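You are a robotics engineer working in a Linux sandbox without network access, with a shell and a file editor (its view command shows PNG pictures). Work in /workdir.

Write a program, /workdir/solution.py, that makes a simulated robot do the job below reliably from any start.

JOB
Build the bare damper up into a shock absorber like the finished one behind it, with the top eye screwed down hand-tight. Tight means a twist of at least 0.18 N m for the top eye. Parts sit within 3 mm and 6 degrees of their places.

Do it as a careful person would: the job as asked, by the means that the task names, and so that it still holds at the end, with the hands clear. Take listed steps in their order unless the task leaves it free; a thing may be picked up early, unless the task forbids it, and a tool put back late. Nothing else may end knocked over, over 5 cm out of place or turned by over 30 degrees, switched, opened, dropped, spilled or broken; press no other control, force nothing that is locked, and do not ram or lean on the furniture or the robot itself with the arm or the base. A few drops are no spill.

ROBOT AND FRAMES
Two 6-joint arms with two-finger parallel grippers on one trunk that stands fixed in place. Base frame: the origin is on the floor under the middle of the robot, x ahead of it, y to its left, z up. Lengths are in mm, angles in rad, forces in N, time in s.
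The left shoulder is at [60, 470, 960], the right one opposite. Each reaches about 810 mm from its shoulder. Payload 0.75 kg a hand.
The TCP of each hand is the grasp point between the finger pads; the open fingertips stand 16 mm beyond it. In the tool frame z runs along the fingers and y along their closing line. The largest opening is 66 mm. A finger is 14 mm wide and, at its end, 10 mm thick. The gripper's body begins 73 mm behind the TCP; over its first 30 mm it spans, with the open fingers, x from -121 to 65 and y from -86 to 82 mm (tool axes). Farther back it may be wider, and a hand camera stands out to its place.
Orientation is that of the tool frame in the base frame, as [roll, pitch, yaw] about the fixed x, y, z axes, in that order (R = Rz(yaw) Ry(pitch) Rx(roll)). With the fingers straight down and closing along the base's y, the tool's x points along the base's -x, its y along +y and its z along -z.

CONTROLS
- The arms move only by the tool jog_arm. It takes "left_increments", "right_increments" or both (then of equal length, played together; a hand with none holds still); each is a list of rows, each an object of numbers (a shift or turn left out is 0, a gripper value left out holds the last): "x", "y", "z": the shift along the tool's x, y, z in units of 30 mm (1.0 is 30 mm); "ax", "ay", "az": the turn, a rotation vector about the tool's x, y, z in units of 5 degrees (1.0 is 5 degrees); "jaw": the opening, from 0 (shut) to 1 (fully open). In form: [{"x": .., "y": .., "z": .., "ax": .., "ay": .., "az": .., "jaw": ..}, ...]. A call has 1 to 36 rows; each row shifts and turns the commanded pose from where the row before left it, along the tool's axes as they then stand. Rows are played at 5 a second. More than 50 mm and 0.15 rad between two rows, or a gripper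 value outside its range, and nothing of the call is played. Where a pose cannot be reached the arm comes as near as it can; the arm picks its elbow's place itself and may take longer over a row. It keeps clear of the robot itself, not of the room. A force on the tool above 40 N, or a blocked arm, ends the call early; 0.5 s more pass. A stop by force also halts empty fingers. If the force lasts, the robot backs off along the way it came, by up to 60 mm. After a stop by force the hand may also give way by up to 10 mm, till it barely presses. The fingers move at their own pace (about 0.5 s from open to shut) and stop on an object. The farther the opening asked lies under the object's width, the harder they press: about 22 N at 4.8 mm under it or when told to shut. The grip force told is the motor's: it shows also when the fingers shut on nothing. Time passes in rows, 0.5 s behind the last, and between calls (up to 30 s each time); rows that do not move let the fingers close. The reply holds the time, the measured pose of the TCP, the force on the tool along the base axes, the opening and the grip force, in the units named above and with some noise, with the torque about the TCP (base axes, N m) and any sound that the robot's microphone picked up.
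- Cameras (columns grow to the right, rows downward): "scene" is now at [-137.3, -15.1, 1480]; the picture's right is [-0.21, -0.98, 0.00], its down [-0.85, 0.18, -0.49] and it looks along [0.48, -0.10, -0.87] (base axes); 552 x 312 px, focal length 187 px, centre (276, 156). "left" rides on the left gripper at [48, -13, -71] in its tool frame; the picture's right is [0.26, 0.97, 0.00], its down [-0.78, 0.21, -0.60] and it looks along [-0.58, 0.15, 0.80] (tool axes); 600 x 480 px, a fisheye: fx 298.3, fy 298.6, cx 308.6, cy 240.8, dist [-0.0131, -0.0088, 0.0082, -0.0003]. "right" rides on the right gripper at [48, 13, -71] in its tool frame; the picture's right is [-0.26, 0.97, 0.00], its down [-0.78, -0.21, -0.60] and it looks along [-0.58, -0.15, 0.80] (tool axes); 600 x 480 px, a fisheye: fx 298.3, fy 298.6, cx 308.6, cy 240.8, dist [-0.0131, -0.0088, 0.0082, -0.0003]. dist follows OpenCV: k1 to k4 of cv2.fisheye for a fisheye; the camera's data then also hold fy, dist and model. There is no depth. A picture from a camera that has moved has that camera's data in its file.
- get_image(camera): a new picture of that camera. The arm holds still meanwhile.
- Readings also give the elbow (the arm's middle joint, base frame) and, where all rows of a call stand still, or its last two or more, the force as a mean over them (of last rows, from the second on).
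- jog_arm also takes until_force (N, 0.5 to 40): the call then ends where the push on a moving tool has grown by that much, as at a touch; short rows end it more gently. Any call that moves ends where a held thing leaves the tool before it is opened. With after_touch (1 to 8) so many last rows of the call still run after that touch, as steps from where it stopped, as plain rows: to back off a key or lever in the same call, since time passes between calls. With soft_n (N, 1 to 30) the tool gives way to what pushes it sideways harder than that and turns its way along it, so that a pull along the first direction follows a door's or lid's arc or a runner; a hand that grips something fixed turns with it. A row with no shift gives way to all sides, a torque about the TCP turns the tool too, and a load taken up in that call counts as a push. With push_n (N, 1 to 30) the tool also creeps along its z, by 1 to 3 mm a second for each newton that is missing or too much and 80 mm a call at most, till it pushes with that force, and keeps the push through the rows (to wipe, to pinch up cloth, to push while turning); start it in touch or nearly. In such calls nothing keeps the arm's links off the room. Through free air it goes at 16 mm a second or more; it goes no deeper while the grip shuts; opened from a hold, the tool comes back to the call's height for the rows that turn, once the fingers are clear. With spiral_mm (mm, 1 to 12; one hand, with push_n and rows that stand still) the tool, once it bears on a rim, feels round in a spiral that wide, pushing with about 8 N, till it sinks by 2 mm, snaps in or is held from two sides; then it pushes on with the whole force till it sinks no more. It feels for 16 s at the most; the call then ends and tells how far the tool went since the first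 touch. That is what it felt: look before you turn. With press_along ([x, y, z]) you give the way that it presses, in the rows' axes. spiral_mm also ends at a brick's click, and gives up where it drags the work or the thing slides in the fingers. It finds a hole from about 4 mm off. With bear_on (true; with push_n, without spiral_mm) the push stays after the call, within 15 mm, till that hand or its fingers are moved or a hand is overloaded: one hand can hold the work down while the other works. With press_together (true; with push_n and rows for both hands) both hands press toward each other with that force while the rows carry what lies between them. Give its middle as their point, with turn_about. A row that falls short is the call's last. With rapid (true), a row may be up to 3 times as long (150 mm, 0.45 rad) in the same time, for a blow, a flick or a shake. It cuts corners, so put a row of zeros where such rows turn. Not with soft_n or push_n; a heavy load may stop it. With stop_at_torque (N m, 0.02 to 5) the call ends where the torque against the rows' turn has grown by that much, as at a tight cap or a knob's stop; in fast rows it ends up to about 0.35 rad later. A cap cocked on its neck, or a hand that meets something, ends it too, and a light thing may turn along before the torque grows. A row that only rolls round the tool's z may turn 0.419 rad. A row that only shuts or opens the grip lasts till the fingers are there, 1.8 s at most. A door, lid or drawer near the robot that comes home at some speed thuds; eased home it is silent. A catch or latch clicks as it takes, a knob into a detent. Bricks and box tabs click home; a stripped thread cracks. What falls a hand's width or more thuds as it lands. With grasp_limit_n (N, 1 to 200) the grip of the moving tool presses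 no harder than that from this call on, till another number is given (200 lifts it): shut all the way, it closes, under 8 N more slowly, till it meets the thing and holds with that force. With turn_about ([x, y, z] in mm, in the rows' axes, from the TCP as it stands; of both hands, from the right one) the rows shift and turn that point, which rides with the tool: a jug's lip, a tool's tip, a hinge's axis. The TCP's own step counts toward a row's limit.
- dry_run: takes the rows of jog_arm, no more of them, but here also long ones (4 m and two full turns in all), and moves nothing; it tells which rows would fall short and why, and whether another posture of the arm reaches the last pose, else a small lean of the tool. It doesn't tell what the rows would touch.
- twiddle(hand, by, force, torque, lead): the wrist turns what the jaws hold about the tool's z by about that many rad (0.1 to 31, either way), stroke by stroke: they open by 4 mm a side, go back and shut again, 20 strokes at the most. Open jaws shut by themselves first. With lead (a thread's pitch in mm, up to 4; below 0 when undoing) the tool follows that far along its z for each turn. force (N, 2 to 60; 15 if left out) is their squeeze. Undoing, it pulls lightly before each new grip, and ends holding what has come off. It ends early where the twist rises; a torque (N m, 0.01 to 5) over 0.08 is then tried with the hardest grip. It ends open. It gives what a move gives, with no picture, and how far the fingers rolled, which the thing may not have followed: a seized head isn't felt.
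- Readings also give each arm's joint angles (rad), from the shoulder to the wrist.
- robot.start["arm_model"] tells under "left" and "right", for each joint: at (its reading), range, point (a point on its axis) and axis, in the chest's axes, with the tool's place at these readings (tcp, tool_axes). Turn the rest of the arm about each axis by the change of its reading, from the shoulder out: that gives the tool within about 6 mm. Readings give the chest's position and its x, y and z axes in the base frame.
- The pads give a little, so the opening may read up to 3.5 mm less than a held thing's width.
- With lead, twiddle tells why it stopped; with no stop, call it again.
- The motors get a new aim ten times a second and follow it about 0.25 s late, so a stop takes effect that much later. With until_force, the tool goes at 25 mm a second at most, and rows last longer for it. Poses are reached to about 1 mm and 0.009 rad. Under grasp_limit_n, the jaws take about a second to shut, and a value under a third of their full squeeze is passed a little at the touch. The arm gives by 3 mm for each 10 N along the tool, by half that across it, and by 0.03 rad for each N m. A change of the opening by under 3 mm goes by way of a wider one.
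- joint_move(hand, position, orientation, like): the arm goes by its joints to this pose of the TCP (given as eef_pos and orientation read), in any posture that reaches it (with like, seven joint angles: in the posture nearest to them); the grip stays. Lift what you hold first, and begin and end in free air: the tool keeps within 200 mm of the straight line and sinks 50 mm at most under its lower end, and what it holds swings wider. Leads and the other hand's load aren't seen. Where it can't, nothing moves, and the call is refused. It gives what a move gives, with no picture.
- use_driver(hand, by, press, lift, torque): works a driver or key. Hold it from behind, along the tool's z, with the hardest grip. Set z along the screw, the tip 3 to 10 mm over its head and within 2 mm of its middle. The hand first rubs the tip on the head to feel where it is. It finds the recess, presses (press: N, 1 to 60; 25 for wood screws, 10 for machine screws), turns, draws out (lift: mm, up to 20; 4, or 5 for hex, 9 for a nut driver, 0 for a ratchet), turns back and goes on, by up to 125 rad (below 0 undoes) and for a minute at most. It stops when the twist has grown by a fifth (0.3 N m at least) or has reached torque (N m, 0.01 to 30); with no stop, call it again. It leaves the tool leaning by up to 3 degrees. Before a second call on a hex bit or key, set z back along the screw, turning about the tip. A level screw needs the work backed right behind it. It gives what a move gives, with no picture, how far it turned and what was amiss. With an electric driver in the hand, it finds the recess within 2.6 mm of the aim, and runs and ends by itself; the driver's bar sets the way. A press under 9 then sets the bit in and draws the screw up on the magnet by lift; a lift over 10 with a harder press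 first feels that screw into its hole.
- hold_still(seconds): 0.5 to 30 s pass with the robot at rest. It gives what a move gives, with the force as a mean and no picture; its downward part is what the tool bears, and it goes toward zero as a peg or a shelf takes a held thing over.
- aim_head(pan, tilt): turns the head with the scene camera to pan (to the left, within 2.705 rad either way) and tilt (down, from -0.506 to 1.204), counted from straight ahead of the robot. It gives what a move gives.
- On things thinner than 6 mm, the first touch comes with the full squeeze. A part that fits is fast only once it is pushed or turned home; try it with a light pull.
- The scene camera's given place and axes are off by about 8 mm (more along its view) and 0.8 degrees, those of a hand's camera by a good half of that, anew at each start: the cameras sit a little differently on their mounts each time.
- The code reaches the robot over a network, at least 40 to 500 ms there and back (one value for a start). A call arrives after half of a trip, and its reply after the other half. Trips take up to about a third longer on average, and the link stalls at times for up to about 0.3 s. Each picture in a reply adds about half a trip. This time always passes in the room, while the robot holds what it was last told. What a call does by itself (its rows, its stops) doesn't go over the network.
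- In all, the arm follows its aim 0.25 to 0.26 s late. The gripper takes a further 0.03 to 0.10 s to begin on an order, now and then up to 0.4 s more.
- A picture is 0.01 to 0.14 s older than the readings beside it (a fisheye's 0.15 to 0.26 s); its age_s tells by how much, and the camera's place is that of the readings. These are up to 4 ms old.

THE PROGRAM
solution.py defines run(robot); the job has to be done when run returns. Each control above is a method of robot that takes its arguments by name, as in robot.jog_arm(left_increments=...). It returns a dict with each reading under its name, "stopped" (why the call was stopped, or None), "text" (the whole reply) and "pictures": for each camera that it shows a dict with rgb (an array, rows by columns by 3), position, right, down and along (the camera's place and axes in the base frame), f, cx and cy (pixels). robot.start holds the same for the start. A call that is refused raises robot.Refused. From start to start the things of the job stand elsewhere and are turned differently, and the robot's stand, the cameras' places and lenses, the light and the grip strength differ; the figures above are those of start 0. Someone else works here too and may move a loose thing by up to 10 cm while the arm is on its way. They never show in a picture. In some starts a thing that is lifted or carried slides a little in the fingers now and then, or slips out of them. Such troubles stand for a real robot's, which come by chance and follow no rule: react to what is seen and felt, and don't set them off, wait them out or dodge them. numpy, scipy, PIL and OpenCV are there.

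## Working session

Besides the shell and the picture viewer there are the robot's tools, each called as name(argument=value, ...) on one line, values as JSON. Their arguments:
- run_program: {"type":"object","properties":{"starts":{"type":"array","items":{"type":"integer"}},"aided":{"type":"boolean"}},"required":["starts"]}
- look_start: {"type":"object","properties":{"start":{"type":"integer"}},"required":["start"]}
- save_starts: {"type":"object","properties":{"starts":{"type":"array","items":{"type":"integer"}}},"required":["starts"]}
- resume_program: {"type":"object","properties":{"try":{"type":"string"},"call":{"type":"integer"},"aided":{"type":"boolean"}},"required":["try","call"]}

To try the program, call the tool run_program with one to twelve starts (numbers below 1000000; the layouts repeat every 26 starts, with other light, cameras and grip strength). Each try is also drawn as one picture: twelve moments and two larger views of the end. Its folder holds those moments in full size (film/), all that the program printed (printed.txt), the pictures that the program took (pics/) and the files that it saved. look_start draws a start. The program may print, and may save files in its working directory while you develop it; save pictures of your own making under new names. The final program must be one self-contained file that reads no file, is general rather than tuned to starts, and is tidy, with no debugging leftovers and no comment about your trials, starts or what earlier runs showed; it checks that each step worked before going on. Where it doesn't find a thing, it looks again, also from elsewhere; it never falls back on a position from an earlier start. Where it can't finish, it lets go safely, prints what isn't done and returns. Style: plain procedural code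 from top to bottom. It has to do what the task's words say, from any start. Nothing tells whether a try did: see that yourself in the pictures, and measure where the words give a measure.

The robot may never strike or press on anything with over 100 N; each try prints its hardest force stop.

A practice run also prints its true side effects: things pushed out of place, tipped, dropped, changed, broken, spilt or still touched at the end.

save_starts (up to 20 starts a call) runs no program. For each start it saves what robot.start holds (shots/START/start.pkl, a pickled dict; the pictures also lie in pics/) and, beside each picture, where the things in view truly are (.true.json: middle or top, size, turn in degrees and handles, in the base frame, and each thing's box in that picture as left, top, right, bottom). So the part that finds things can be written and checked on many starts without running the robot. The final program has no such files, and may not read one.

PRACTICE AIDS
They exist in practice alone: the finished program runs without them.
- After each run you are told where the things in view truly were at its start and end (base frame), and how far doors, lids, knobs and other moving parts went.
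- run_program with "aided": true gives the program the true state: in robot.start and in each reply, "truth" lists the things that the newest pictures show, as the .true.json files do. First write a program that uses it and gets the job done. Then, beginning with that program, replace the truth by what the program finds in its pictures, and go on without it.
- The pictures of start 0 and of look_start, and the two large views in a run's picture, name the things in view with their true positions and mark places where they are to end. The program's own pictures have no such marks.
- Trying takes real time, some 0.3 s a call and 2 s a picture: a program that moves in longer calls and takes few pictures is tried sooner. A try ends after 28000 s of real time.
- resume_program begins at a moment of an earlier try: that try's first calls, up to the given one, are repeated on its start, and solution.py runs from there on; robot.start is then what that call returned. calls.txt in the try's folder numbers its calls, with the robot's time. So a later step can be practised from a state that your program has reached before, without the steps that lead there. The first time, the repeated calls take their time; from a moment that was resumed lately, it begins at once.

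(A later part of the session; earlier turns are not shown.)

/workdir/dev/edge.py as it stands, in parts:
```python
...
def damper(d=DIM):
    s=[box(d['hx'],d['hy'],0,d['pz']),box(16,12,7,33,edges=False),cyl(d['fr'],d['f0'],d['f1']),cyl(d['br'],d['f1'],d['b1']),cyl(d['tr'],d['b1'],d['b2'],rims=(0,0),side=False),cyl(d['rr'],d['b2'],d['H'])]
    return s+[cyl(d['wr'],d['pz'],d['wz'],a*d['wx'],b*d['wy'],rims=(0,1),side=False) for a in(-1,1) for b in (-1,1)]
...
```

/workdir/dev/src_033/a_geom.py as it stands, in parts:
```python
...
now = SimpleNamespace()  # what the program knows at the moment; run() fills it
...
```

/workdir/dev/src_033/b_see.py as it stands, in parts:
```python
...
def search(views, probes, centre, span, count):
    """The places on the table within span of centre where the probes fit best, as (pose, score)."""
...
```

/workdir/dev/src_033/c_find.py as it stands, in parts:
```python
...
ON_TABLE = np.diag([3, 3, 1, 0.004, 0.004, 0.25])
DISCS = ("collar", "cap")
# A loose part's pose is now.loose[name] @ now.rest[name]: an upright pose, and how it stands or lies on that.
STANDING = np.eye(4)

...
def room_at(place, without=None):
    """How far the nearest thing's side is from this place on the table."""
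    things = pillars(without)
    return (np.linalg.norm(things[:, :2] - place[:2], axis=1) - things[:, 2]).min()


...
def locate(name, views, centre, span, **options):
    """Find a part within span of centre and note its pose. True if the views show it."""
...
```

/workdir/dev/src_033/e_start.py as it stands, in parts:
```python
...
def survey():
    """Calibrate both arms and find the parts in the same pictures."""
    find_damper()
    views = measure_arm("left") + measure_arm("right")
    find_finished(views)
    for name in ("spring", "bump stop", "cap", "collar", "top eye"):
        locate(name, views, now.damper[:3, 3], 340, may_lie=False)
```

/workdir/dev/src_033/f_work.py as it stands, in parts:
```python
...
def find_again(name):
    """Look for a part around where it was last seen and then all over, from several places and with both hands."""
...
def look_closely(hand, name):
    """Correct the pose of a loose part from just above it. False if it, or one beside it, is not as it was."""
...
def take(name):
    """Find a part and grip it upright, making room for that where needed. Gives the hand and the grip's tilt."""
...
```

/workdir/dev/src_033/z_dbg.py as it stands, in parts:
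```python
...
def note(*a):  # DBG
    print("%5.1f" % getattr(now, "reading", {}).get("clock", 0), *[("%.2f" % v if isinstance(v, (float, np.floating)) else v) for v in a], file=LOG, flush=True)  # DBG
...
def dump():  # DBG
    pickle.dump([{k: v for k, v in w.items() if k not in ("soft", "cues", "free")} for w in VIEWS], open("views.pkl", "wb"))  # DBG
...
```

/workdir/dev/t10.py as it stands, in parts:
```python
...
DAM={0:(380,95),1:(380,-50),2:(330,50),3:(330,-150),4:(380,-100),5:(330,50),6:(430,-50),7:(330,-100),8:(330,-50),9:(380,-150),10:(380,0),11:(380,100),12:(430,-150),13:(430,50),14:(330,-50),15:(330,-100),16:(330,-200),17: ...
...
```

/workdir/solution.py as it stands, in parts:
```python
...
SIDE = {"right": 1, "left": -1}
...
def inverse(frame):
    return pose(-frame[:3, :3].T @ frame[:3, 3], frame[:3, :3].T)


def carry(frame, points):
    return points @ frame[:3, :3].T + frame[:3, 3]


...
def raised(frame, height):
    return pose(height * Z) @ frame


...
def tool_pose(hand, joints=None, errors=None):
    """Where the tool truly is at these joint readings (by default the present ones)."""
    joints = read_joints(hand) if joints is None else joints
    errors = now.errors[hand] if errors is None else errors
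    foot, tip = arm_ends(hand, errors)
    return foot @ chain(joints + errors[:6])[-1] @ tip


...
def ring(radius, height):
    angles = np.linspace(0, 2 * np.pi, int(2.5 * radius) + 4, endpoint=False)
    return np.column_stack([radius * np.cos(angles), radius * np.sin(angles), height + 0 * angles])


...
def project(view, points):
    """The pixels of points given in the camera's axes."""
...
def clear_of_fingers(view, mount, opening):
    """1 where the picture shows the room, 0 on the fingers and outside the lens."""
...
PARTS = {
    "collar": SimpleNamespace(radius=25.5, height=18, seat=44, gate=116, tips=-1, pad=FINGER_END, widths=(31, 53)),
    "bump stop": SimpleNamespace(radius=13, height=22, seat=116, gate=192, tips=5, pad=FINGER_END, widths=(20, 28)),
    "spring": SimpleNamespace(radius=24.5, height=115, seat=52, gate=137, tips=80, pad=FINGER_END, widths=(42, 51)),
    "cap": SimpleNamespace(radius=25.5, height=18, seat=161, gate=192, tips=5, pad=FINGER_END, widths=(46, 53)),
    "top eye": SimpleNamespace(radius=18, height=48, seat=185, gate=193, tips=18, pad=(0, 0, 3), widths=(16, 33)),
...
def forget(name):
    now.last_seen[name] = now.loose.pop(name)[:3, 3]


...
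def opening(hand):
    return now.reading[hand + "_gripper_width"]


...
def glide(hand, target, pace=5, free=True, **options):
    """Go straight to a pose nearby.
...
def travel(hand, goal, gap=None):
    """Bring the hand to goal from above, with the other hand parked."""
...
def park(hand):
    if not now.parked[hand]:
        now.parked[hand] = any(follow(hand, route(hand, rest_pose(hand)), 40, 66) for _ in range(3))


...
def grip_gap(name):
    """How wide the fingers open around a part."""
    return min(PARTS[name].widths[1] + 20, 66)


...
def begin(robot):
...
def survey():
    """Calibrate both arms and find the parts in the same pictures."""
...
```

```bash
cd /workdir && python3 - <<'E'
import pickle, numpy as np, re
exec(re.search(r'DAM=\{.*?\}',open('dev/t10.py').read()).group(0))
seen=pickle.load(open('dev/seen.pkl','rb'))
P=['spring collar','yellow bump stop','red shock spring','black spring cap','top eye']
D=[];kit={}
for s,T in seen.items():
    if s>25: continue
    a=np.pi/4 if s==0 else 0
    R=np.array([[np.cos(a),np.sin(a)],[-np.sin(a),np.cos(a)]])
    for n,t in T.items():
        v=R@(np.array(t['centre'][:2])-DAM[s])
        if n in P: D.append((np.hypot(*v),*v,s,n))
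        elif s not in (0,13): kit.setdefault(n,(v.round(),t['size'],t['yaw']))
D.sort(reverse=True)
for d in D[:12]: print([round(x) if isinstance(x,float) else x for x in d])
A=np.array([d[:3] for d in D]); print(A.min(0),A.max(0))
for n,k in sorted(kit.items(),key=lambda kv:np.hypot(*kv[1][0]))[:8]: print(n,k,np.hypot(*k[0]).round())
# chance that a move of up to 100 mm leaves a circle
rng=np.random.default_rng(0)
for lim in (320,330,340,380):
    r=100*np.sqrt(rng.random((len(A),2000)));th=rng.random((len(A),2000))*2*np.pi
    x=A[:,1:2]+r*np.cos(th);y=A[:,2:3]+r*np.sin(th)
    on=(x>-105)&(y<210)
    print(lim,((np.hypot(x,y)>lim)&on).sum()/on.sum())
E
sed -n 175,200p src/b_see.py; sed -n 1,20p src/f_work.py; cat src/mk.sh src/b.sh; cat src/p_flip2.py; sed -n 90,135p src/c_find.py
```

```text
[289, 270, 103, 16, 'top eye']
[255, 204, 153, 20, 'black spring cap']
[249, 168, 184, 22, 'top eye']
[247, -43, -243, 18, 'yellow bump stop']
[245, 216, 116, 10, 'spring collar']
[245, 20, -244, 19, 'black spring cap']
[241, -75, -229, 12, 'black spring cap']
[234, -2, -234, 7, 'black spring cap']
[234, 226, 60, 14, 'yellow bump stop']
[230, 130, 190, 12, 'red shock spring']
[220, -9, -220, 24, 'black spring cap']
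[212, 160, 139, 5, 'top eye']
[  75.42545989 -184.         -244.        ] [288.97923801 270.         197.        ]
silver gear shaft (array([  40., -365.]), [23.0, 23.0, 78.0], 90.0) 367.0
small red-sealed bearing (array([ -45., -365.]), [28.0, 28.0, 8.0], 90.0) 368.0
shaft block (array([  -5., -397.]), [124.0, 160.0, 24.0], -90.0) 397.0
medium brown gear (array([ 165., -385.]), [47.0, 47.0, 13.0], -120.0) 419.0
brown gear shaft (array([  40., -429.]), [27.0, 27.0, 78.0], 90.0) 431.0
large red-sealed bearing (array([ -45., -429.]), [40.0, 40.0, 12.0], 90.0) 431.0
320 0.0071979975363735595
330 0.004182594613099026
340 0.0023947263389195663
380 0.00015352223879287657
    return view["cues"]


def search(views, probes, centre, span, count):
    """The places on the table within span of centre where the probes fit best, as (pose, score)."""
    step, border = 3, 24
    ticks = step * np.arange(-span // step - border, span // step + border + 1)
    grid = np.stack(np.meshgrid(centre[0] + ticks, centre[1] + ticks, [TABLE], indexing="ij"), -1)[:, :, 0]
    pixels = {height: [project(view, carry(inverse(view["pose"]), grid + height * Z)) for view in views]
              for height in {probe[3] for probe in probes}}
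    offsets = step * np.hypot(*np.mgrid[-border:border + 1, -border:border + 1])
    scores = 0
    for cue, weight, radius, height in probes:
        band = ramp(np.abs(offsets - radius), step, 0)
        hits = sum(sample(cues(view)[cue], at) for view, at in zip(views, pixels[height]))
        seen = sum(sample(view["free"], at) for view, at in zip(views, pixels[height]))
        hits, seen = (cv2.filter2D(layer, -1, band / band.sum()) for layer in (hits, seen))
        scores = scores + weight * hits / np.maximum(seen, 0.6)
    scores[(np.linalg.norm(grid[..., :2] - centre[:2], axis=2) > span) | (grid[..., 0] < DECK_EDGE + 15)] = -9
    found = []
    while len(found) < count and scores.max() > -9:
        best = grid[np.unravel_index(scores.argmax(), scores.shape)]
        found.append((pose(best), scores.max()))
        scores[np.linalg.norm(grid - best, axis=2) < 30] = -9
    return found

# ---------------------------------------------------------------- taking a part

def find_again(name):
    """Look for a part around where it was last seen and then all over, from several places and with both hands."""
    middle = now.damper[:3, 3]
    last = np.r_[now.last_seen.get(name, middle)[:2], TABLE]
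    views = []
    for place, slant, distance, swing, span in ((last, 0.4, 330, 0, 150), (last, 0.55, 330, 0.9, 220),
                                                (middle, 0.5, 400, -0.9, 380)):
        for hand in sorted(SIDE, key=lambda hand: np.linalg.norm(place - shoulder(hand))):
            travel(hand, viewpoint(hand, place, slant, distance, swing), 66)
            views.append(look(hand))
            sight_damper(views[-1])
            if locate(name, views, place, span):
                return
    if not locate(name, views, middle, 380, least=0.6):
        raise Unfinished(f"the {name} is not to be seen")


def look_closely(hand, name):
#!/bin/bash
# mk.sh last.py : build the practice version of solution.py
cd /workdir/src; cat a_geom.py z_dbg.py b_see.py c_find.py d_move.py e_start.py "$@" > ../solution.py
#!/bin/bash
cd /workdir/src; ./mk.sh f_work.py g_screw.py p_lib.py h_run.py; python3 -c "import ast;ast.parse(open('/workdir/solution.py').read())"
def overturn(name, angle, lift):
    frame, frames = now.loose[name], free_frames(name)
    if not frames: return False
    grips = lying_grips(name, (0.6, 0.7, 0.78, 0.88))
    for height in (lift, 44, 54):
        rest = tipped(-angle, 9, height)
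        plan = cheapest(moving_plans(name, all_round(frame[:3, 3]), grips, rest, frames))
        note("=== overturn", name, angle, height, plan.cost, plan.hand)
        if plan.cost < IMPOSSIBLE:
            now.loose[name] = plan.start
            if pick(plan.hand, name, plan.tool):
                put_down(rest, frames); forget(name); return True
            if name not in now.loose: find_again(name)
            if lies(now.rest[name]): return True
            return overturn(name, angle, lift)
    return False


def run(robot):
    begin(robot)
    try:
        survey()
        for name in ("collar", "cap"):
            try:
                for other in PARTS:
                    if other not in now.loose: find_again(other)
                WATCH[0] = name
                print(name, "overturned", overturn(name, 2.05, 44))
            except Lost as e:
                print(e)
        for name in PARTS:
            checkpoint(name); install(name)
        checkpoint("screw")
    except Unfinished as e:
        print("FAILED", e)
    finally:
        dump()
    for hand in SIDE: park(hand)
    found, score, _ = best_fit(views, placed(rest, SHAPES[name]), guesses, ON_TABLE, widths)
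    overlay(views[-1], SHAPES[name], found @ rest)  # DBG
    return pose(found[:3, 3], turn(bearing(found[:, 0]) * Z)), score - 0.04 * max(abs(found[2, 3] - TABLE) - 2.5, 0)


def candidates(name, views, centre, span, may_lie):
    """Where the part's colours show: (frame, how well they fit, its rest there, the headings to try)."""
    found = [(*hit, STANDING, HEADINGS.get(name, (0,))) for hit in search(views, PROBES[name], centre, span, 6)]
    if may_lie:
        for frame, colour in search(views, LYING_PROBES.get(name, PROBES[name]), centre, span, 2):
            found += [(frame, colour + credit, rest, headings) for rest, headings, credit in FALLEN[name]]
    return sorted(found, key=lambda candidate: -candidate[1])


def best_match(name, views, centre, span, may_lie=True, least=0.9):
    """The likeliest find of a part within span of centre, or None: (frame, rest, the parts it was mistaken for)."""
    best = None
    for frame, colour, rest, headings in candidates(name, views, centre, span, may_lie):
        rivals = [other for other, at in now.loose.items()
                  if other != name and np.linalg.norm(at[:2, 3] - frame[:2, 3]) < 25]
        if colour > 0.3 and colour / 2 + 0.85 > least and (rivals or room_at(frame[:3, 3], name) > 0):
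            found, score = fit_part(name, views, frame, rest, headings)
            note("  candidate", name, rest[2, 2], found[:3, 3], np.degrees(bearing(found[:, 0])), colour, score)  # DBG
            if score > 0.45 and colour / 2 + score > least:
                if all(score > fit_part(other, views, now.loose[other], now.rest[other])[1] for other in rivals):
                    best, least = (pose([*found[:2, 3], TABLE], found[:3, :3]), rest, rivals), colour / 2 + score
    return best


def forget(name):
    now.last_seen[name] = now.loose.pop(name)[:3, 3]


def locate(name, views, centre, span, **options):
    """Find a part within span of centre and note its pose. True if the views show it."""
    match = best_match(name, views, centre, span, **options)
    if match:
        now.loose[name], now.rest[name], mistaken = match
        for other in mistaken:
            forget(other)
    return bool(match)
```

```bash
cd /workdir/src && python3 - <<'E'
def sub(f,a,b):
    s=open(f).read(); assert s.count(a)==1,(f,a,s.count(a)); open(f,'w').write(s.replace(a,b))
sub('c_find.py','''DISCS = ("collar", "cap")
''','''DISCS = ("collar", "cap")
PART_RANGE = 340  # what lies farther from the damper belongs to other work, however much it may look like a part
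''')
sub('c_find.py','''        if colour > 0.3 and colour / 2 + 0.85 > least and (rivals or room_at(frame[:3, 3], name) > 0):
''','''        in_range = np.linalg.norm(frame[:3, 3] - now.damper[:3, 3]) < PART_RANGE
        if in_range and colour > 0.3 and colour / 2 + 0.85 > least and (rivals or room_at(frame[:3, 3], name) > 0):
''')
sub('e_start.py','now.damper[:3, 3], 340, may_lie=False','now.damper[:3, 3], PART_RANGE, may_lie=False')
sub('f_work.py','(middle, 0.5, 400, -0.9, 380)','(middle, 0.5, 400, -0.9, PART_RANGE)')
sub('f_work.py','locate(name, views, middle, 380, least=0.6)','locate(name, views, middle, PART_RANGE, least=0.6)')
E
cat z_dbg.py; cat p_lib.py; grep -n "def look(" -A14 b_see.py; grep -n "def look_closely" -A26 f_work.py
```

```text
import pickle, time, os  # DBG
np.set_printoptions(precision=2, suppress=True, linewidth=170)  # DBG
DEG = np.array([1, 1, 1, 57.3, 57.3, 57.3])  # DBG
VIEWS = []; LOG = open('log.txt', 'w') if __name__ != 'builtins' else None  # DBG
def note(*a):  # DBG
    print("%5.1f" % getattr(now, "reading", {}).get("clock", 0), *[("%.2f" % v if isinstance(v, (float, np.floating)) else v) for v in a], file=LOG, flush=True)  # DBG
def keep_view(view):  # DBG
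    view["n"] = len(VIEWS); view["marks"] = []; view["opening"] = opening(view["hand"]) if "hand" in view else 0; VIEWS.append(view)  # DBG
    view["mount"] = now.mount.get(view.get("hand"))  # DBG
    view["state"] = {k: pickle.loads(pickle.dumps(getattr(now, k))) for k in ("damper", "fitted", "loose", "held", "errors", "doubt", "finished") if hasattr(now, k)}  # DBG
    note("picture", view["n"], view.get("hand"))  # DBG
def overlay(view, shape, frame):  # DBG
    eye = carry(inverse(frame), view["pose"][:3, 3]); P = outline(shape, eye)[0]; P = P[~hidden(shape, P, eye)]  # DBG
    view.get("marks", []).append(project(view, carry(inverse(view["pose"]) @ frame, P)).astype(np.float32))  # DBG
def dump():  # DBG
    pickle.dump([{k: v for k, v in w.items() if k not in ("soft", "cues", "free")} for w in VIEWS], open("views.pkl", "wb"))  # DBG
def extras(r):  # DBG
    return {k: v for k, v in r.items() if not any(w in k for w in ("eef_pos", "orientation", "left_", "right_", "chest", "head pan", "text", "pictures", "clock", "stopped", "truth", "joints allow", "taken"))}  # DBG
class Counted:  # DBG
    def __init__(s, robot, n=0): s.robot, s.n, s.start, s.Refused = robot, n, robot.start, robot.Refused  # DBG
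    def __getattr__(s, name):  # DBG
        def call(**kw):  # DBG
            s.n += 1; r = getattr(s.robot, name)(**kw)  # DBG
            if r.get("truth") and name == "get_image": note("  truth", [(t["name"].split()[-1], t["centre"], t["yaw"], t["tilt"]) for t in r["truth"] if t["name"].endswith(WATCH[0])])  # DBG
            if "heard" in r: note("  HEARD", r["heard"])  # DBG
            return r  # DBG
        return call  # DBG
WATCH = ["top eye"]  # DBG
def checkpoint(tag):  # DBG
    note("checkpoint", tag, "call", now.robot.n)  # DBG
    if tag in PARTS: WATCH[0] = tag  # DBG
    pickle.dump((now.robot.n, {k: v for k, v in vars(now).items() if k not in ("robot", "views")}), open("state_%s.pkl" % tag.split()[-1], "wb"))  # DBG
def restore(robot, path):  # DBG
    n, state = pickle.load(open(path, "rb")); vars(now).update(state); now.robot = Counted(robot, n)  # DBG
VERBOSE = False  # DBG
def say(hand, tag):  # DBG
    r = now.reading; t = tool_pose(hand)  # DBG
    note(tag, "tool", t[:3, 3] - now.damper[:3, 3], "lean", np.degrees(t[:2, 2]), "q5 %.2f" % read_joints(hand)[5], "F", r[hand + "_contact_force"], "twist", twist_felt(hand), "w", opening(hand), [(t["centre"], t["yaw"]) for t in r.get("truth", []) if t["name"] == "top eye"])  # DBG
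320:def look(hand):
321-    """A picture from the hand's camera, with the camera's true pose as far as it is known."""
322-    view = take_picture(hand)
323-    if now.mount_score[hand] < 0.8 and opening(hand) > 64:
324-        measure_mount(hand, view)
325-    view.update(hand=hand, joints=read_joints(hand), free=clear_of_fingers(view, now.mount[hand], opening(hand)))
326-    view["pose"] = tool_pose(hand) @ now.mount[hand]
327-    keep_view(view)  # DBG
328-    return view
329-
330-
331-# ---------------------------------------------------------------- measuring the arms against the damper
332-
333-def misfit(hand, sighting, errors):
334-    """The twist between the damper and where a sighting puts it, if the arm has these errors."""
20:def look_closely(hand, name):
21-    """Correct the pose of a loose part from just above it. False if it, or one beside it, is not as it was."""
22-    view, before = look(hand), dict(now.loose)
23-    for other, frame in before.items():
24-        rest, near = now.rest[other], np.linalg.norm(frame[:2, 3] - before[name][:2, 3]) < 150
25-        if other == name or near and in_sight(view, frame @ rest, other) > 0.9:
26-            headings = HEADINGS[other] if other == "spring" and not lies(rest) else (0,)
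27-            found, score = fit_part(other, [view], frame, rest, headings)
28-            note("close look", other, twist_of(inverse(frame) @ found) * DEG, score)  # DBG
29-            doubted = other == name and (score < 0.55 or name in DISCS)
30-            match = doubted and best_match(name, [view], frame[:3, 3], 45)
31-            if match and abs(match[1][2, 2] - rest[2, 2]) > 0.1:
32-                now.loose[name], now.rest[name] = match[:2]
33-                return False
34-            if score < (0.42 if other == name else 0.25):
35-                forget(other)
36-            elif other == name:
37-                now.loose[name] = found
38-    return len(now.loose) == len(before)
39-
40-
41-def pick(hand, name, planned):
42-    """Grip a loose part in about the planned tool pose. True if the hand then holds it."""
43-    part, expected = PARTS[name], now.loose[name]
44-    on_table, round_about = expected[2, 3] < TABLE + 20, name != "top eye" and abs(now.rest[name][2, 2]) > 0.9
45-    travel(hand, raised(planned, part.height - part.tips + 45), grip_gap(name))
46-    for height in (part.height - part.tips + 8, 6):
```

```bash
cd /workdir/src && cat > p_miss.py <<'E'
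GONE = []
real_take_picture = take_picture
def take_picture(camera):
    view = real_take_picture(camera)
    if GONE and camera != "scene":
        name, frame = GONE[0]
        eye = tool_pose(camera) @ now.mount[camera]
        points = np.vstack([ring(PARTS[name].radius + 9, h) for h in (-4, PARTS[name].height + 8)])
        local = carry(inverse(eye) @ frame, points)
        if (local[:, 2] > 0).all():
            mask = np.zeros(view["rgb"].shape[:2], np.uint8)
            cv2.fillConvexPoly(mask, cv2.convexHull(project(view, local).astype(np.int32)), 255)
            free = clear_of_fingers(view, now.mount[camera], opening(camera))
            ringmask = (cv2.dilate(mask, np.ones((15, 15))) > 0) & (mask == 0) & (free > 0)
            if ringmask.sum() > 20:
                colour = np.median(view["rgb"][ringmask], axis=0)
                soft = cv2.GaussianBlur(cv2.dilate(mask, np.ones((7, 7))).astype(np.float32) / 255, (0, 0), 3)[..., None]
                view["rgb"] = (view["rgb"] * (1 - soft) + colour * soft).astype(np.uint8)
                view["soft"] = cv2.GaussianBlur(16 * np.sqrt(view["rgb"].astype(np.float32) + 8), (0, 0), 0.6)
    return view


class WouldGrip(Exception):
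    pass


def pick(hand, name, planned):
    part, expected = PARTS[name], now.loose[name]
    print("   goes for", name, (inverse(now.damper) @ expected)[:2, 3].round(), "rest", round(now.rest[name][2, 2], 1))
    travel(hand, raised(planned, part.height - part.tips + 45), grip_gap(name))
    if not look_closely(hand, name):
        return False
    glide(hand, raised(now.loose[name] @ inverse(expected) @ planned, part.height - part.tips + 8))
    if not look_closely(hand, name):
        return False
    raise WouldGrip(name)


def run(robot):
    begin(robot)
    try:
        survey()
        for name in PARTS:
            if name not in now.loose: find_again(name)
        loose, rest = dict(now.loose), dict(now.rest)
        for name in PARTS:
            now.loose, now.rest = dict(loose), dict(rest)
            GONE[:] = [(name, loose[name])]
            forget(name); note("=== hidden", name); t = now.reading["clock"]
            try:
                take(name)
            except Unfinished as e:
                print(name, "->", e, round(now.reading["clock"] - t))
            except WouldGrip as e:
                print(name, "-> WOULD GRIP", e, (inverse(now.damper) @ now.loose[str(e)])[:2, 3].round(), "true", (inverse(now.damper) @ loose[name])[:2, 3].round())
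    except Unfinished as e:
        print("FAILED", e)
    finally:
        dump()
    for hand in SIDE: park(hand)
E
./mk.sh f_work.py g_screw.py p_lib.py p_miss.py; python3 -c "import ast;ast.parse(open('/workdir/solution.py').read())"; grep -n "def run" /workdir/solution.py
```

```text
1680:def run(robot):
```

run_program(starts=[22,12,19,0,7,18], aided=true)

```text
start 22: the program ran to its end; ended at 506 s after 127 calls; force stops 0; side effects: none; picture: runs/036_start22/film.png
truly, at the start (base frame, mm): spring collar middle [279.0, -17.0, 739.0], turned 75.0 degrees; yellow bump stop middle [469.0, -65.0, 741.0], turned 135.0 degrees; red shock spring middle [402.0, -7.0, 787.0], turned -93.0 degrees; black spring cap middle [316.0, -319.0, 739.0], turned -176.0 degrees; top eye middle [498.0, 34.0, 754.0], turned 100.0 degrees; silver gear shaft middle [370.0, -515.0, 777.0], turned 90.0 degrees; small red-sealed bearing middle [285.0, -515.0, 742.0], turned 90.0 degrees; brown gear shaft middle [370.0, -579.0, 777.0], turned 90.0 degrees
truly, at the end (base frame, mm): spring collar middle [279.0, -17.0, 739.0], turned 75.0 degrees; yellow bump stop middle [469.0, -65.0, 741.0], turned 135.0 degrees; red shock spring middle [402.0, -7.0, 787.0], turned -93.0 degrees; black spring cap middle [316.0, -319.0, 739.0], turned -176.0 degrees; top eye middle [558.0, -43.0, 754.0], turned 105.0 degrees; silver gear shaft middle [370.0, -515.0, 777.0], turned 90.0 degrees; brown gear shaft middle [370.0, -579.0, 777.0], turned 90.0 degrees; small red-sealed bearing middle [285.0, -515.0, 742.0], turned 90.0 degrees; shaft block middle [325.0, -547.0, 742.0], turned -90.0 degrees; large red-sealed bearing middle [285.0, -579.0, 744.0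], turned 90.0 degrees; medium brown gear middle [495.0, -535.0, 740.0], turned -120.0 degrees; small silver gear middle [495.0, -620.0, 740.0], turned 70.0 degrees
collar -> the collar is not to be seen 71
bump stop -> the bump stop is not to be seen 91
spring -> the spring is not to be seen 82
cap -> the cap is not to be seen 91
   goes for top eye [172. 187.] rest 1.0
   goes for top eye [231. 108.] rest 1.0
top eye -> WOULD GRIP top eye [227. 106.] true [ 96. 120.]

start 12: the program ran to its end; ended at 517 s after 121 calls; force stops 0; side effects: none; picture: runs/036_start12/film.png
truly, at the start (base frame, mm): spring collar middle [558.0, -139.0, 739.0], turned 63.0 degrees; yellow bump stop middle [431.0, -298.0, 741.0], turned 6.0 degrees; red shock spring middle [560.0, 40.0, 787.0], turned -116.0 degrees; black spring cap middle [355.0, -379.0, 739.0], turned -55.0 degrees; top eye middle [341.0, -166.0, 754.0], turned 6.0 degrees; silver gear shaft middle [470.0, -515.0, 777.0], turned 90.0 degrees; small red-sealed bearing middle [385.0, -515.0, 742.0], turned 90.0 degrees; brown gear shaft middle [470.0, -579.0, 777.0], turned 90.0 degrees; shaft block middle [425.0, -547.0, 742.0], turned -90.0 degrees
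truly, at the end (base frame, mm): spring collar middle [558.0, -139.0, 739.0], turned 63.0 degrees; yellow bump stop middle [431.0, -298.0, 741.0], turned 6.0 degrees; red shock spring middle [560.0, 40.0, 787.0], turned -116.0 degrees; black spring cap middle [355.0, -379.0, 739.0], turned -55.0 degrees; top eye middle [341.0, -166.0, 754.0], turned 6.0 degrees; silver gear shaft middle [470.0, -515.0, 777.0], turned 90.0 degrees; small red-sealed bearing middle [385.0, -515.0, 742.0], turned 90.0 degrees; brown gear shaft middle [470.0, -579.0, 777.0], turned 90.0 degrees; large red-sealed bearing middle [385.0, -579.0, 744.0], turned 90.0 degrees; shaft block middle [425.0, -547.0, 742.0], turned -90.0 degrees
collar -> the collar is not to be seen 82
bump stop -> the bump stop is not to be seen 84
spring -> the spring is not to be seen 76
cap -> the cap is not to be seen 89
   goes for bump stop [   1. -150.] rest 1.0
top eye -> WOULD GRIP bump stop [  -0. -150.] true [-90. -16.]

start 19: the program ran to its end; ended at 576 s after 129 calls; force stops 0; side effects: none; picture: runs/036_start19/film.png
truly, at the start (base frame, mm): spring collar middle [362.0, 194.0, 739.0], turned 138.0 degrees; yellow bump stop middle [410.0, -3.0, 741.0], turned -71.0 degrees; red shock spring middle [309.0, -8.0, 787.0], turned 48.0 degrees; black spring cap middle [400.0, -144.0, 739.0], turned -8.0 degrees; top eye middle [476.0, 89.0, 754.0], turned -40.0 degrees; silver gear shaft middle [420.0, -265.0, 777.0], turned 90.0 degrees; small red-sealed bearing middle [335.0, -265.0, 742.0], turned 90.0 degrees; brown gear shaft middle [420.0, -329.0, 777.0], turned 90.0 degrees; shaft block middle [375.0, -297.0, 742.0], turned -90.0 degrees; large red-sealed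 bearing middle [335.0, -329.0, 744.0], turned 90.0 degrees
truly, at the end (base frame, mm): spring collar middle [362.0, 194.0, 739.0], turned 138.0 degrees; yellow bump stop middle [410.0, -3.0, 741.0], turned -71.0 degrees; red shock spring middle [309.0, -8.0, 787.0], turned 48.0 degrees; black spring cap middle [400.0, -144.0, 739.0], turned -8.0 degrees; top eye middle [476.0, 89.0, 754.0], turned -40.0 degrees; brown gear shaft middle [420.0, -329.0, 777.0], turned 90.0 degrees; large red-sealed bearing middle [335.0, -329.0, 744.0], turned 90.0 degrees; silver gear shaft middle [420.0, -265.0, 777.0], turned 90.0 degrees; shaft block middle [375.0, -297.0, 742.0], turned -90.0 degrees; small red-sealed bearing middle [335.0, -265.0, 742.0], turned 90.0 degrees; large brown gear middle [545.0, -460.0, 740.0], turned -52.0 degrees; small silver gear middle [545.0, -370.0, 740.0], turned 70.0 degrees; long gear tray middle [545.0, -505.0, 735.0], turned -90.0 degrees; large silver gear middle [545.0, -545.0, 740.0], turned -137.0 degrees; shaft bridge middle [375.0, -695.0, 736.0], turned 0.0 degrees
collar -> the collar is not to be seen 103
bump stop -> the bump stop is not to be seen 90
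spring -> the spring is not to be seen 88
   goes for bump stop [  30. -104.] rest 1.0
cap -> WOULD GRIP bump stop [  29. -104.] true [  19. -246.]
   goes for bump stop [  30. -104.] rest 1.0
   goes for top eye [-149.  -43.] rest 1.0
   goes for bump stop [  30. -103.] rest 1.0
top eye -> WOULD GRIP bump stop [  29. -103.] true [ 97. -12.]

start 0: the program ran to its end; ended at 524 s after 115 calls; force stops 0; side effects: none; picture: runs/036_start0/film.png
truly, at the start (base frame, mm): spring collar middle [508.0, -10.0, 739.0], turned -177.0 degrees; yellow bump stop middle [397.0, -9.0, 741.0], turned 54.0 degrees; red shock spring middle [327.0, 158.0, 787.0], turned -143.0 degrees; black spring cap middle [264.0, 64.0, 739.0], turned -39.0 degrees; top eye middle [473.0, 217.0, 754.0], turned -169.0 degrees
truly, at the end (base frame, mm): spring collar middle [508.0, -10.0, 739.0], turned -177.0 degrees; yellow bump stop middle [397.0, -9.0, 741.0], turned 54.0 degrees; red shock spring middle [327.0, 158.0, 787.0], turned -143.0 degrees; black spring cap middle [264.0, 64.0, 739.0], turned -39.0 degrees; top eye middle [473.0, 217.0, 754.0], turned -169.0 degrees
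collar -> the collar is not to be seen 90
bump stop -> the bump stop is not to be seen 74
spring -> the spring is not to be seen 92
cap -> the cap is not to be seen 88
top eye -> the top eye is not to be seen 89

start 7: the program ran to its end; ended at 597 s after 134 calls; force stops 0; side effects: none; picture: runs/036_start7/film.png
truly, at the start (base frame, mm): spring collar middle [415.0, -23.0, 739.0], turned -84.0 degrees; yellow bump stop middle [509.0, -17.0, 741.0], turned 31.0 degrees; red shock spring middle [331.0, -225.0, 787.0], turned -141.0 degrees; black spring cap middle [328.0, -334.0, 739.0], turned 22.0 degrees; top eye middle [414.0, 50.0, 754.0], turned -130.0 degrees; silver gear shaft middle [370.0, -465.0, 777.0], turned 90.0 degrees
truly, at the end (base frame, mm): spring collar middle [415.0, -23.0, 739.0], turned -84.0 degrees; yellow bump stop middle [509.0, -17.0, 741.0], turned 31.0 degrees; red shock spring middle [331.0, -225.0, 787.0], turned -141.0 degrees; black spring cap middle [328.0, -334.0, 739.0], turned 22.0 degrees; top eye middle [414.0, 50.0, 754.0], turned -130.0 degrees; silver gear shaft middle [370.0, -465.0, 777.0], turned 90.0 degrees; brown gear shaft middle [370.0, -529.0, 777.0], turned 90.0 degrees; small red-sealed bearing middle [285.0, -465.0, 742.0], turned 90.0 degrees; shaft block middle [325.0, -497.0, 742.0], turned -90.0 degrees; large red-sealed bearing middle [285.0, -529.0, 744.0], turned 90.0 degrees; medium brown gear middle [495.0, -485.0, 740.0], turned -120.0 degrees; small silver gear middle [495.0, -570.0, 740.0], turned 70.0 degrees
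collar -> the collar is not to be seen 93
bump stop -> the bump stop is not to be seen 101
spring -> the spring is not to be seen 92
cap -> the cap is not to be seen 98
   goes for collar [85. 78.] rest 1.0
top eye -> the top eye is not to be seen 121

start 18: the program ran to its end; ended at 524 s after 112 calls; force stops 0; side effects: none; picture: runs/036_start18/film.png
truly, at the start (base frame, mm): spring collar middle [352.0, -26.0, 739.0], turned 88.0 degrees; yellow bump stop middle [287.0, -193.0, 741.0], turned -117.0 degrees; red shock spring middle [456.0, 60.0, 787.0], turned -169.0 degrees; black spring cap middle [252.0, -89.0, 739.0], turned 30.0 degrees; top eye middle [329.0, 236.0, 754.0], turned -137.0 degrees; silver gear shaft middle [370.0, -315.0, 777.0], turned 90.0 degrees; small red-sealed bearing middle [285.0, -315.0, 742.0], turned 90.0 degrees; brown gear shaft middle [370.0, -379.0, 777.0], turned 90.0 degrees; shaft block middle [325.0, -347.0, 742.0], turned -90.0 degrees; large red-sealed bearing middle [285.0, -379.0, 744.0], turned 90.0 degrees
truly, at the end (base frame, mm): spring collar middle [352.0, -26.0, 739.0], turned 88.0 degrees; yellow bump stop middle [287.0, -193.0, 741.0], turned -117.0 degrees; red shock spring middle [456.0, 60.0, 787.0], turned -169.0 degrees; black spring cap middle [252.0, -89.0, 739.0], turned 30.0 degrees; top eye middle [329.0, 236.0, 754.0], turned -137.0 degrees; brown gear shaft middle [370.0, -379.0, 777.0], turned 90.0 degrees; silver gear shaft middle [370.0, -315.0, 777.0], turned 90.0 degrees; large red-sealed bearing middle [285.0, -379.0, 744.0], turned 90.0 degrees; shaft block middle [325.0, -347.0, 742.0], turned -90.0 degrees; small red-sealed bearing middle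 [285.0, -315.0, 742.0], turned 90.0 degrees; small silver gear middle [495.0, -420.0, 740.0], turned 70.0 degrees; large brown gear middle [495.0, -510.0, 740.0], turned -52.0 degrees; medium brown gear middle [495.0, -335.0, 740.0], turned -120.0 degrees; long gear tray middle [495.0, -555.0, 735.0], turned -90.0 degrees; large silver gear middle [495.0, -595.0, 740.0], turned -137.0 degrees
collar -> the collar is not to be seen 81
bump stop -> the bump stop is not to be seen 84
spring -> the spring is not to be seen 86
cap -> the cap is not to be seen 78
top eye -> the top eye is not to be seen 103
```

```bash
cd /workdir/src && python3 fin.py && cd .. && grep -c DBG solution.py; diff dev/solution_033.py solution.py; cp solution.py dev/solution_037.py; rm -rf dev/src_037; cp -r src dev/src_037; md5sum solution.py
```

```text
unused: []
long: [] lines 1590
0
560a561
> PART_RANGE = 340  # what lies farther from the damper belongs to other work, however much it may look like a part
653c654,655
<         if colour > 0.3 and colour / 2 + 0.85 > least and (rivals or room_at(frame[:3, 3], name) > 0):
---
>         in_range = np.linalg.norm(frame[:3, 3] - now.damper[:3, 3]) < PART_RANGE
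>         if in_range and colour > 0.3 and colour / 2 + 0.85 > least and (rivals or room_at(frame[:3, 3], name) > 0):
1065c1067
<         locate(name, views, now.damper[:3, 3], 340, may_lie=False)
---
>         locate(name, views, now.damper[:3, 3], PART_RANGE, may_lie=False)
1076c1078
<                                                 (middle, 0.5, 400, -0.9, 380)):
---
>                                                 (middle, 0.5, 400, -0.9, PART_RANGE)):
1083c1085
<     if not locate(name, views, middle, 380, least=0.6):
---
>     if not locate(name, views, middle, PART_RANGE, least=0.6):
a7bd11f2d4e0a860b4975b806794731c  solution.py
```

run_program(starts=[130,132,133,134,135,136,137,152])

```text
start 130: the program ran to its end; ended at 563 s after 185 calls; force stops 0; side effects: none; picture: runs/037_start130/film.png
truly, at the start (base frame, mm): spring collar middle [508.0, -10.0, 739.0], turned -177.0 degrees; yellow bump stop middle [397.0, -9.0, 741.0], turned 54.0 degrees; red shock spring middle [327.0, 158.0, 787.0], turned -143.0 degrees; black spring cap middle [264.0, 64.0, 739.0], turned -39.0 degrees; top eye middle [473.0, 217.0, 754.0], turned -169.0 degrees
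truly, at the end (base frame, mm): spring collar middle [375.0, 92.0, 783.0], turned -141.0 degrees; yellow bump stop middle [375.0, 92.0, 856.0], turned 51.0 degrees; red shock spring middle [375.0, 93.0, 839.0], turned -166.0 degrees; black spring cap middle [375.0, 92.0, 900.0], turned 63.0 degrees; top eye middle [375.0, 92.0, 933.0], turned 103.0 degrees
The top eye stands a twist of 0.43 N m.
The shock absorber is built and its top eye is tight.

start 132: the program ran to its end; ended at 602 s after 200 calls; force stops 0; side effects: none; picture: runs/037_start132/film.png
truly, at the start (base frame, mm): spring collar middle [258.0, 138.0, 739.0], turned 12.0 degrees; yellow bump stop middle [433.0, 4.0, 741.0], turned -76.0 degrees; red shock spring middle [304.0, 241.0, 787.0], turned -1.0 degrees; black spring cap middle [369.0, -73.0, 739.0], turned -111.0 degrees; top eye middle [351.0, 165.0, 754.0], turned -53.0 degrees; silver gear shaft middle [370.0, -315.0, 777.0], turned 90.0 degrees; small red-sealed bearing middle [285.0, -315.0, 742.0], turned 90.0 degrees
truly, at the end (base frame, mm): spring collar middle [330.0, 50.0, 783.0], turned -62.0 degrees; yellow bump stop middle [330.0, 50.0, 856.0], turned -73.0 degrees; red shock spring middle [330.0, 49.0, 839.0], turned -11.0 degrees; black spring cap middle [330.0, 50.0, 900.0], turned -138.0 degrees; top eye middle [330.0, 50.0, 933.0], turned -90.0 degrees; brown gear shaft middle [370.0, -379.0, 777.0], turned 90.0 degrees; silver gear shaft middle [370.0, -315.0, 777.0], turned 90.0 degrees; large red-sealed bearing middle [285.0, -379.0, 744.0], turned 90.0 degrees; shaft block middle [325.0, -347.0, 742.0], turned -90.0 degrees; small red-sealed bearing middle [285.0, -315.0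, 742.0], turned 90.0 degrees; small silver gear middle [495.0, -420.0, 740.0], turned 70.0 degrees; large brown gear middle [495.0, -510.0, 740.0], turned -52.0 degrees; medium brown gear middle [495.0, -335.0, 740.0], turned -120.0 degrees; long gear tray middle [495.0, -555.0, 735.0], turned -90.0 degrees; large silver gear middle [495.0, -595.0, 740.0], turned -137.0 degrees
Looking again, as the cap has left the fingers.
The top eye stands a twist of 0.49 N m.
The shock absorber is built and its top eye is tight.

start 133: the program ran to its end; ended at 578 s after 179 calls; force stops 0; side effects: none; picture: runs/037_start133/film.png
truly, at the start (base frame, mm): spring collar middle [477.0, -39.0, 739.0], turned 61.0 degrees; yellow bump stop middle [478.0, -204.0, 741.0], turned 121.0 degrees; red shock spring middle [433.0, -122.0, 787.0], turned -105.0 degrees; black spring cap middle [249.0, -245.0, 739.0], turned 164.0 degrees; top eye middle [345.0, 47.0, 754.0], turned -55.0 degrees; silver gear shaft middle [370.0, -515.0, 777.0], turned 90.0 degrees; brown gear shaft middle [370.0, -579.0, 777.0], turned 90.0 degrees; small red-sealed bearing middle [285.0, -515.0, 742.0], turned 90.0 degrees; shaft block middle [325.0, -547.0, 742.0], turned -90.0 degrees
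truly, at the end (base frame, mm): spring collar middle [330.0, -150.0, 783.0], turned 77.0 degrees; yellow bump stop middle [330.0, -150.0, 856.0], turned 98.0 degrees; red shock spring middle [330.0, -150.0, 839.0], turned -101.0 degrees; black spring cap middle [330.0, -150.0, 900.0], turned -145.0 degrees; top eye middle [330.0, -150.0, 933.0], turned -159.0 degrees; silver gear shaft middle [370.0, -515.0, 777.0], turned 90.0 degrees; brown gear shaft middle [370.0, -579.0, 777.0], turned 90.0 degrees; small red-sealed bearing middle [285.0, -515.0, 742.0], turned 90.0 degrees; shaft block middle [325.0, -547.0, 742.0], turned -90.0 degrees; large red-sealed bearing middle [285.0, -579.0, 744.0], turned 90.0 degrees; medium brown gear middle [495.0, -535.0, 740.0], turned -120.0 degrees; small silver gear middle [495.0, -620.0, 740.0], turned 70.0 degrees
The top eye stands a twist of 0.48 N m.
The shock absorber is built and its top eye is tight.

start 134: the program ran to its end; ended at 404 s after 140 calls; force stops 14, the hardest at 49 N; side effects: none; picture: runs/037_start134/film.png
truly, at the start (base frame, mm): spring collar middle [329.0, -221.0, 739.0], turned 90.0 degrees; yellow bump stop middle [443.0, -299.0, 741.0], turned -118.0 degrees; red shock spring middle [401.0, -220.0, 787.0], turned -159.0 degrees; black spring cap middle [491.0, -160.0, 739.0], turned 4.0 degrees; top eye middle [299.0, 32.0, 754.0], turned 118.0 degrees; silver gear shaft middle [420.0, -465.0, 777.0], turned 90.0 degrees; small red-sealed bearing middle [335.0, -465.0, 742.0], turned 90.0 degrees; brown gear shaft middle [420.0, -529.0, 777.0], turned 90.0 degrees; shaft block middle [375.0, -497.0, 742.0], turned -90.0 degrees; large red-sealed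 bearing middle [335.0, -529.0, 744.0], turned 90.0 degrees
truly, at the end (base frame, mm): spring collar middle [380.0, -100.0, 783.0], turned -137.0 degrees; yellow bump stop middle [443.0, -299.0, 741.0], turned -118.0 degrees; red shock spring middle [378.0, -306.0, 787.0], turned -166.0 degrees; black spring cap middle [491.0, -160.0, 739.0], turned 4.0 degrees; top eye middle [299.0, 32.0, 754.0], turned 118.0 degrees; silver gear shaft middle [420.0, -465.0, 777.0], turned 90.0 degrees; brown gear shaft middle [420.0, -529.0, 777.0], turned 90.0 degrees; small red-sealed bearing middle [335.0, -465.0, 742.0], turned 90.0 degrees; large red-sealed bearing middle [335.0, -529.0, 744.0], turned 90.0 degrees; shaft block middle [375.0, -497.0, 742.0], turned -90.0 degrees; medium brown gear middle [545.0, -485.0, 740.0], turned -120.0 degrees; small silver gear middle [545.0, -570.0, 740.0], turned 70.0 degrees
Stopped, as the fingers do not get hold of the bump stop. Not done: fit the bump stop, fit the spring, fit the cap, fit the top eye, screw the top eye down.

start 135: the program ran to its end; ended at 574 s after 179 calls; force stops 0; side effects: none; picture: runs/037_start135/film.png
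truly, at the start (base frame, mm): spring collar middle [374.0, 224.0, 739.0], turned 176.0 degrees; yellow bump stop middle [454.0, 75.0, 741.0], turned 125.0 degrees; red shock spring middle [422.0, -107.0, 787.0], turned -147.0 degrees; black spring cap middle [290.0, -42.0, 739.0], turned -32.0 degrees; top eye middle [490.0, 189.0, 754.0], turned -83.0 degrees; silver gear shaft middle [370.0, -315.0, 777.0], turned 90.0 degrees; small red-sealed bearing middle [285.0, -315.0, 742.0], turned 90.0 degrees; brown gear shaft middle [370.0, -379.0, 777.0], turned 90.0 degrees; shaft block middle [325.0, -347.0, 742.0], turned -90.0 degrees
truly, at the end (base frame, mm): spring collar middle [330.0, 50.0, 783.0], turned 153.0 degrees; yellow bump stop middle [330.0, 50.0, 856.0], turned 116.0 degrees; red shock spring middle [331.0, 50.0, 839.0], turned -128.0 degrees; black spring cap middle [330.0, 50.0, 900.0], turned -10.0 degrees; top eye middle [330.0, 50.0, 933.0], turned -88.0 degrees; brown gear shaft middle [370.0, -379.0, 777.0], turned 90.0 degrees; silver gear shaft middle [370.0, -315.0, 777.0], turned 90.0 degrees; large red-sealed bearing middle [285.0, -379.0, 744.0], turned 90.0 degrees; shaft block middle [325.0, -347.0, 742.0], turned -90.0 degrees; small red-sealed bearing middle [285.0, -315.0, 742.0], turned 90.0 degrees; small silver gear middle [495.0, -420.0, 740.0], turned 70.0 degrees; large brown gear middle [495.0, -510.0, 740.0], turned -52.0 degrees; medium brown gear middle [495.0, -335.0, 740.0], turned -120.0 degrees; long gear tray middle [495.0, -555.0, 735.0], turned -90.0 degrees; large silver gear middle [495.0, -595.0, 740.0], turned -137.0 degrees
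The top eye stands a twist of 0.42 N m.
The shock absorber is built and its top eye is tight.

start 136: the program ran to its end; ended at 573 s after 197 calls; force stops 0; side effects: none; picture: runs/037_start136/film.png
truly, at the start (base frame, mm): spring collar middle [383.0, 45.0, 739.0], turned 56.0 degrees; yellow bump stop middle [567.0, -71.0, 741.0], turned -123.0 degrees; red shock spring middle [469.0, 48.0, 787.0], turned -41.0 degrees; black spring cap middle [412.0, -204.0, 739.0], turned 170.0 degrees; top eye middle [347.0, -31.0, 754.0], turned -102.0 degrees; small red-sealed bearing middle [385.0, -415.0, 742.0], turned 90.0 degrees; silver gear shaft middle [470.0, -415.0, 777.0], turned 90.0 degrees
truly, at the end (base frame, mm): spring collar middle [430.0, -50.0, 783.0], turned 60.0 degrees; yellow bump stop middle [430.0, -50.0, 856.0], turned -98.0 degrees; red shock spring middle [431.0, -50.0, 839.0], turned -64.0 degrees; black spring cap middle [430.0, -50.0, 900.0], turned 171.0 degrees; top eye middle [430.0, -50.0, 933.0], turned -68.0 degrees; silver gear shaft middle [470.0, -415.0, 777.0], turned 90.0 degrees; brown gear shaft middle [470.0, -479.0, 777.0], turned 90.0 degrees; small red-sealed bearing middle [385.0, -415.0, 742.0], turned 90.0 degrees; large red-sealed bearing middle [385.0, -479.0, 744.0], turned 90.0 degrees; shaft block middle [425.0, -447.0, 742.0], turned -90.0 degrees; medium brown gear middle [595.0, -435.0, 740.0], turned -120.0 degrees; small silver gear middle [595.0, -520.0, 740.0], turned 70.0 degrees
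The top eye stands a twist of 0.43 N m.
The shock absorber is built and its top eye is tight.

start 137: the program ran to its end; ended at 600 s after 201 calls; force stops 0; side effects: none; picture: runs/037_start137/film.png
truly, at the start (base frame, mm): spring collar middle [415.0, -23.0, 739.0], turned -84.0 degrees; yellow bump stop middle [509.0, -17.0, 741.0], turned 31.0 degrees; red shock spring middle [331.0, -225.0, 787.0], turned -141.0 degrees; black spring cap middle [328.0, -334.0, 739.0], turned 22.0 degrees; top eye middle [414.0, 50.0, 754.0], turned -130.0 degrees; silver gear shaft middle [370.0, -465.0, 777.0], turned 90.0 degrees; small red-sealed bearing middle [285.0, -465.0, 742.0], turned 90.0 degrees; brown gear shaft middle [370.0, -529.0, 777.0], turned 90.0 degrees; shaft block middle [325.0, -497.0, 742.0], turned -90.0 degrees; medium brown gear middle [495.0, -485.0, 740.0], turned -120.0 degrees; large red-sealed bearing middle [285.0, -529.0, 744.0], turned 90.0 degrees
truly, at the end (base frame, mm): spring collar middle [330.0, -100.0, 783.0], turned -66.0 degrees; yellow bump stop middle [330.0, -100.0, 856.0], turned 39.0 degrees; red shock spring middle [330.0, -101.0, 839.0], turned -130.0 degrees; black spring cap middle [330.0, -100.0, 900.0], turned 53.0 degrees; top eye middle [330.0, -100.0, 933.0], turned -159.0 degrees; silver gear shaft middle [370.0, -465.0, 777.0], turned 90.0 degrees; brown gear shaft middle [370.0, -529.0, 777.0], turned 90.0 degrees; small red-sealed bearing middle [285.0, -465.0, 742.0], turned 90.0 degrees; shaft block middle [325.0, -497.0, 742.0], turned -90.0 degrees; large red-sealed bearing middle [285.0, -529.0, 744.0], turned 90.0 degrees; medium brown gear middle [495.0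, -485.0, 740.0], turned -120.0 degrees; small silver gear middle [495.0, -570.0, 740.0], turned 70.0 degrees
The top eye stands a twist of 0.50 N m.
The shock absorber is built and its top eye is tight.

start 152: the program ran to its end; ended at 556 s after 188 calls; force stops 0; side effects: none; picture: runs/037_start152/film.png
truly, at the start (base frame, mm): spring collar middle [279.0, -17.0, 739.0], turned 75.0 degrees; yellow bump stop middle [469.0, -65.0, 741.0], turned 135.0 degrees; red shock spring middle [402.0, -7.0, 787.0], turned -93.0 degrees; black spring cap middle [316.0, -319.0, 739.0], turned -176.0 degrees; top eye middle [498.0, 34.0, 754.0], turned 100.0 degrees
truly, at the end (base frame, mm): spring collar middle [330.0, -150.0, 783.0], turned 71.0 degrees; yellow bump stop middle [330.0, -150.0, 856.0], turned 66.0 degrees; red shock spring middle [330.0, -149.0, 839.0], turned -89.0 degrees; black spring cap middle [330.0, -150.0, 900.0], turned -148.0 degrees; top eye middle [330.0, -150.0, 933.0], turned -8.0 degrees; silver gear shaft middle [370.0, -515.0, 777.0], turned 90.0 degrees; brown gear shaft middle [370.0, -579.0, 777.0], turned 90.0 degrees; small red-sealed bearing middle [285.0, -515.0, 742.0], turned 90.0 degrees; shaft block middle [325.0, -547.0, 742.0], turned -90.0 degrees; large red-sealed bearing middle [285.0, -579.0, 744.0], turned 90.0 degrees; medium brown gear middle [495.0, -535.0, 740.0], turned -120.0 degrees
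The top eye stands a twist of 0.42 N m.
The shock absorber is built and its top eye is tight.
```

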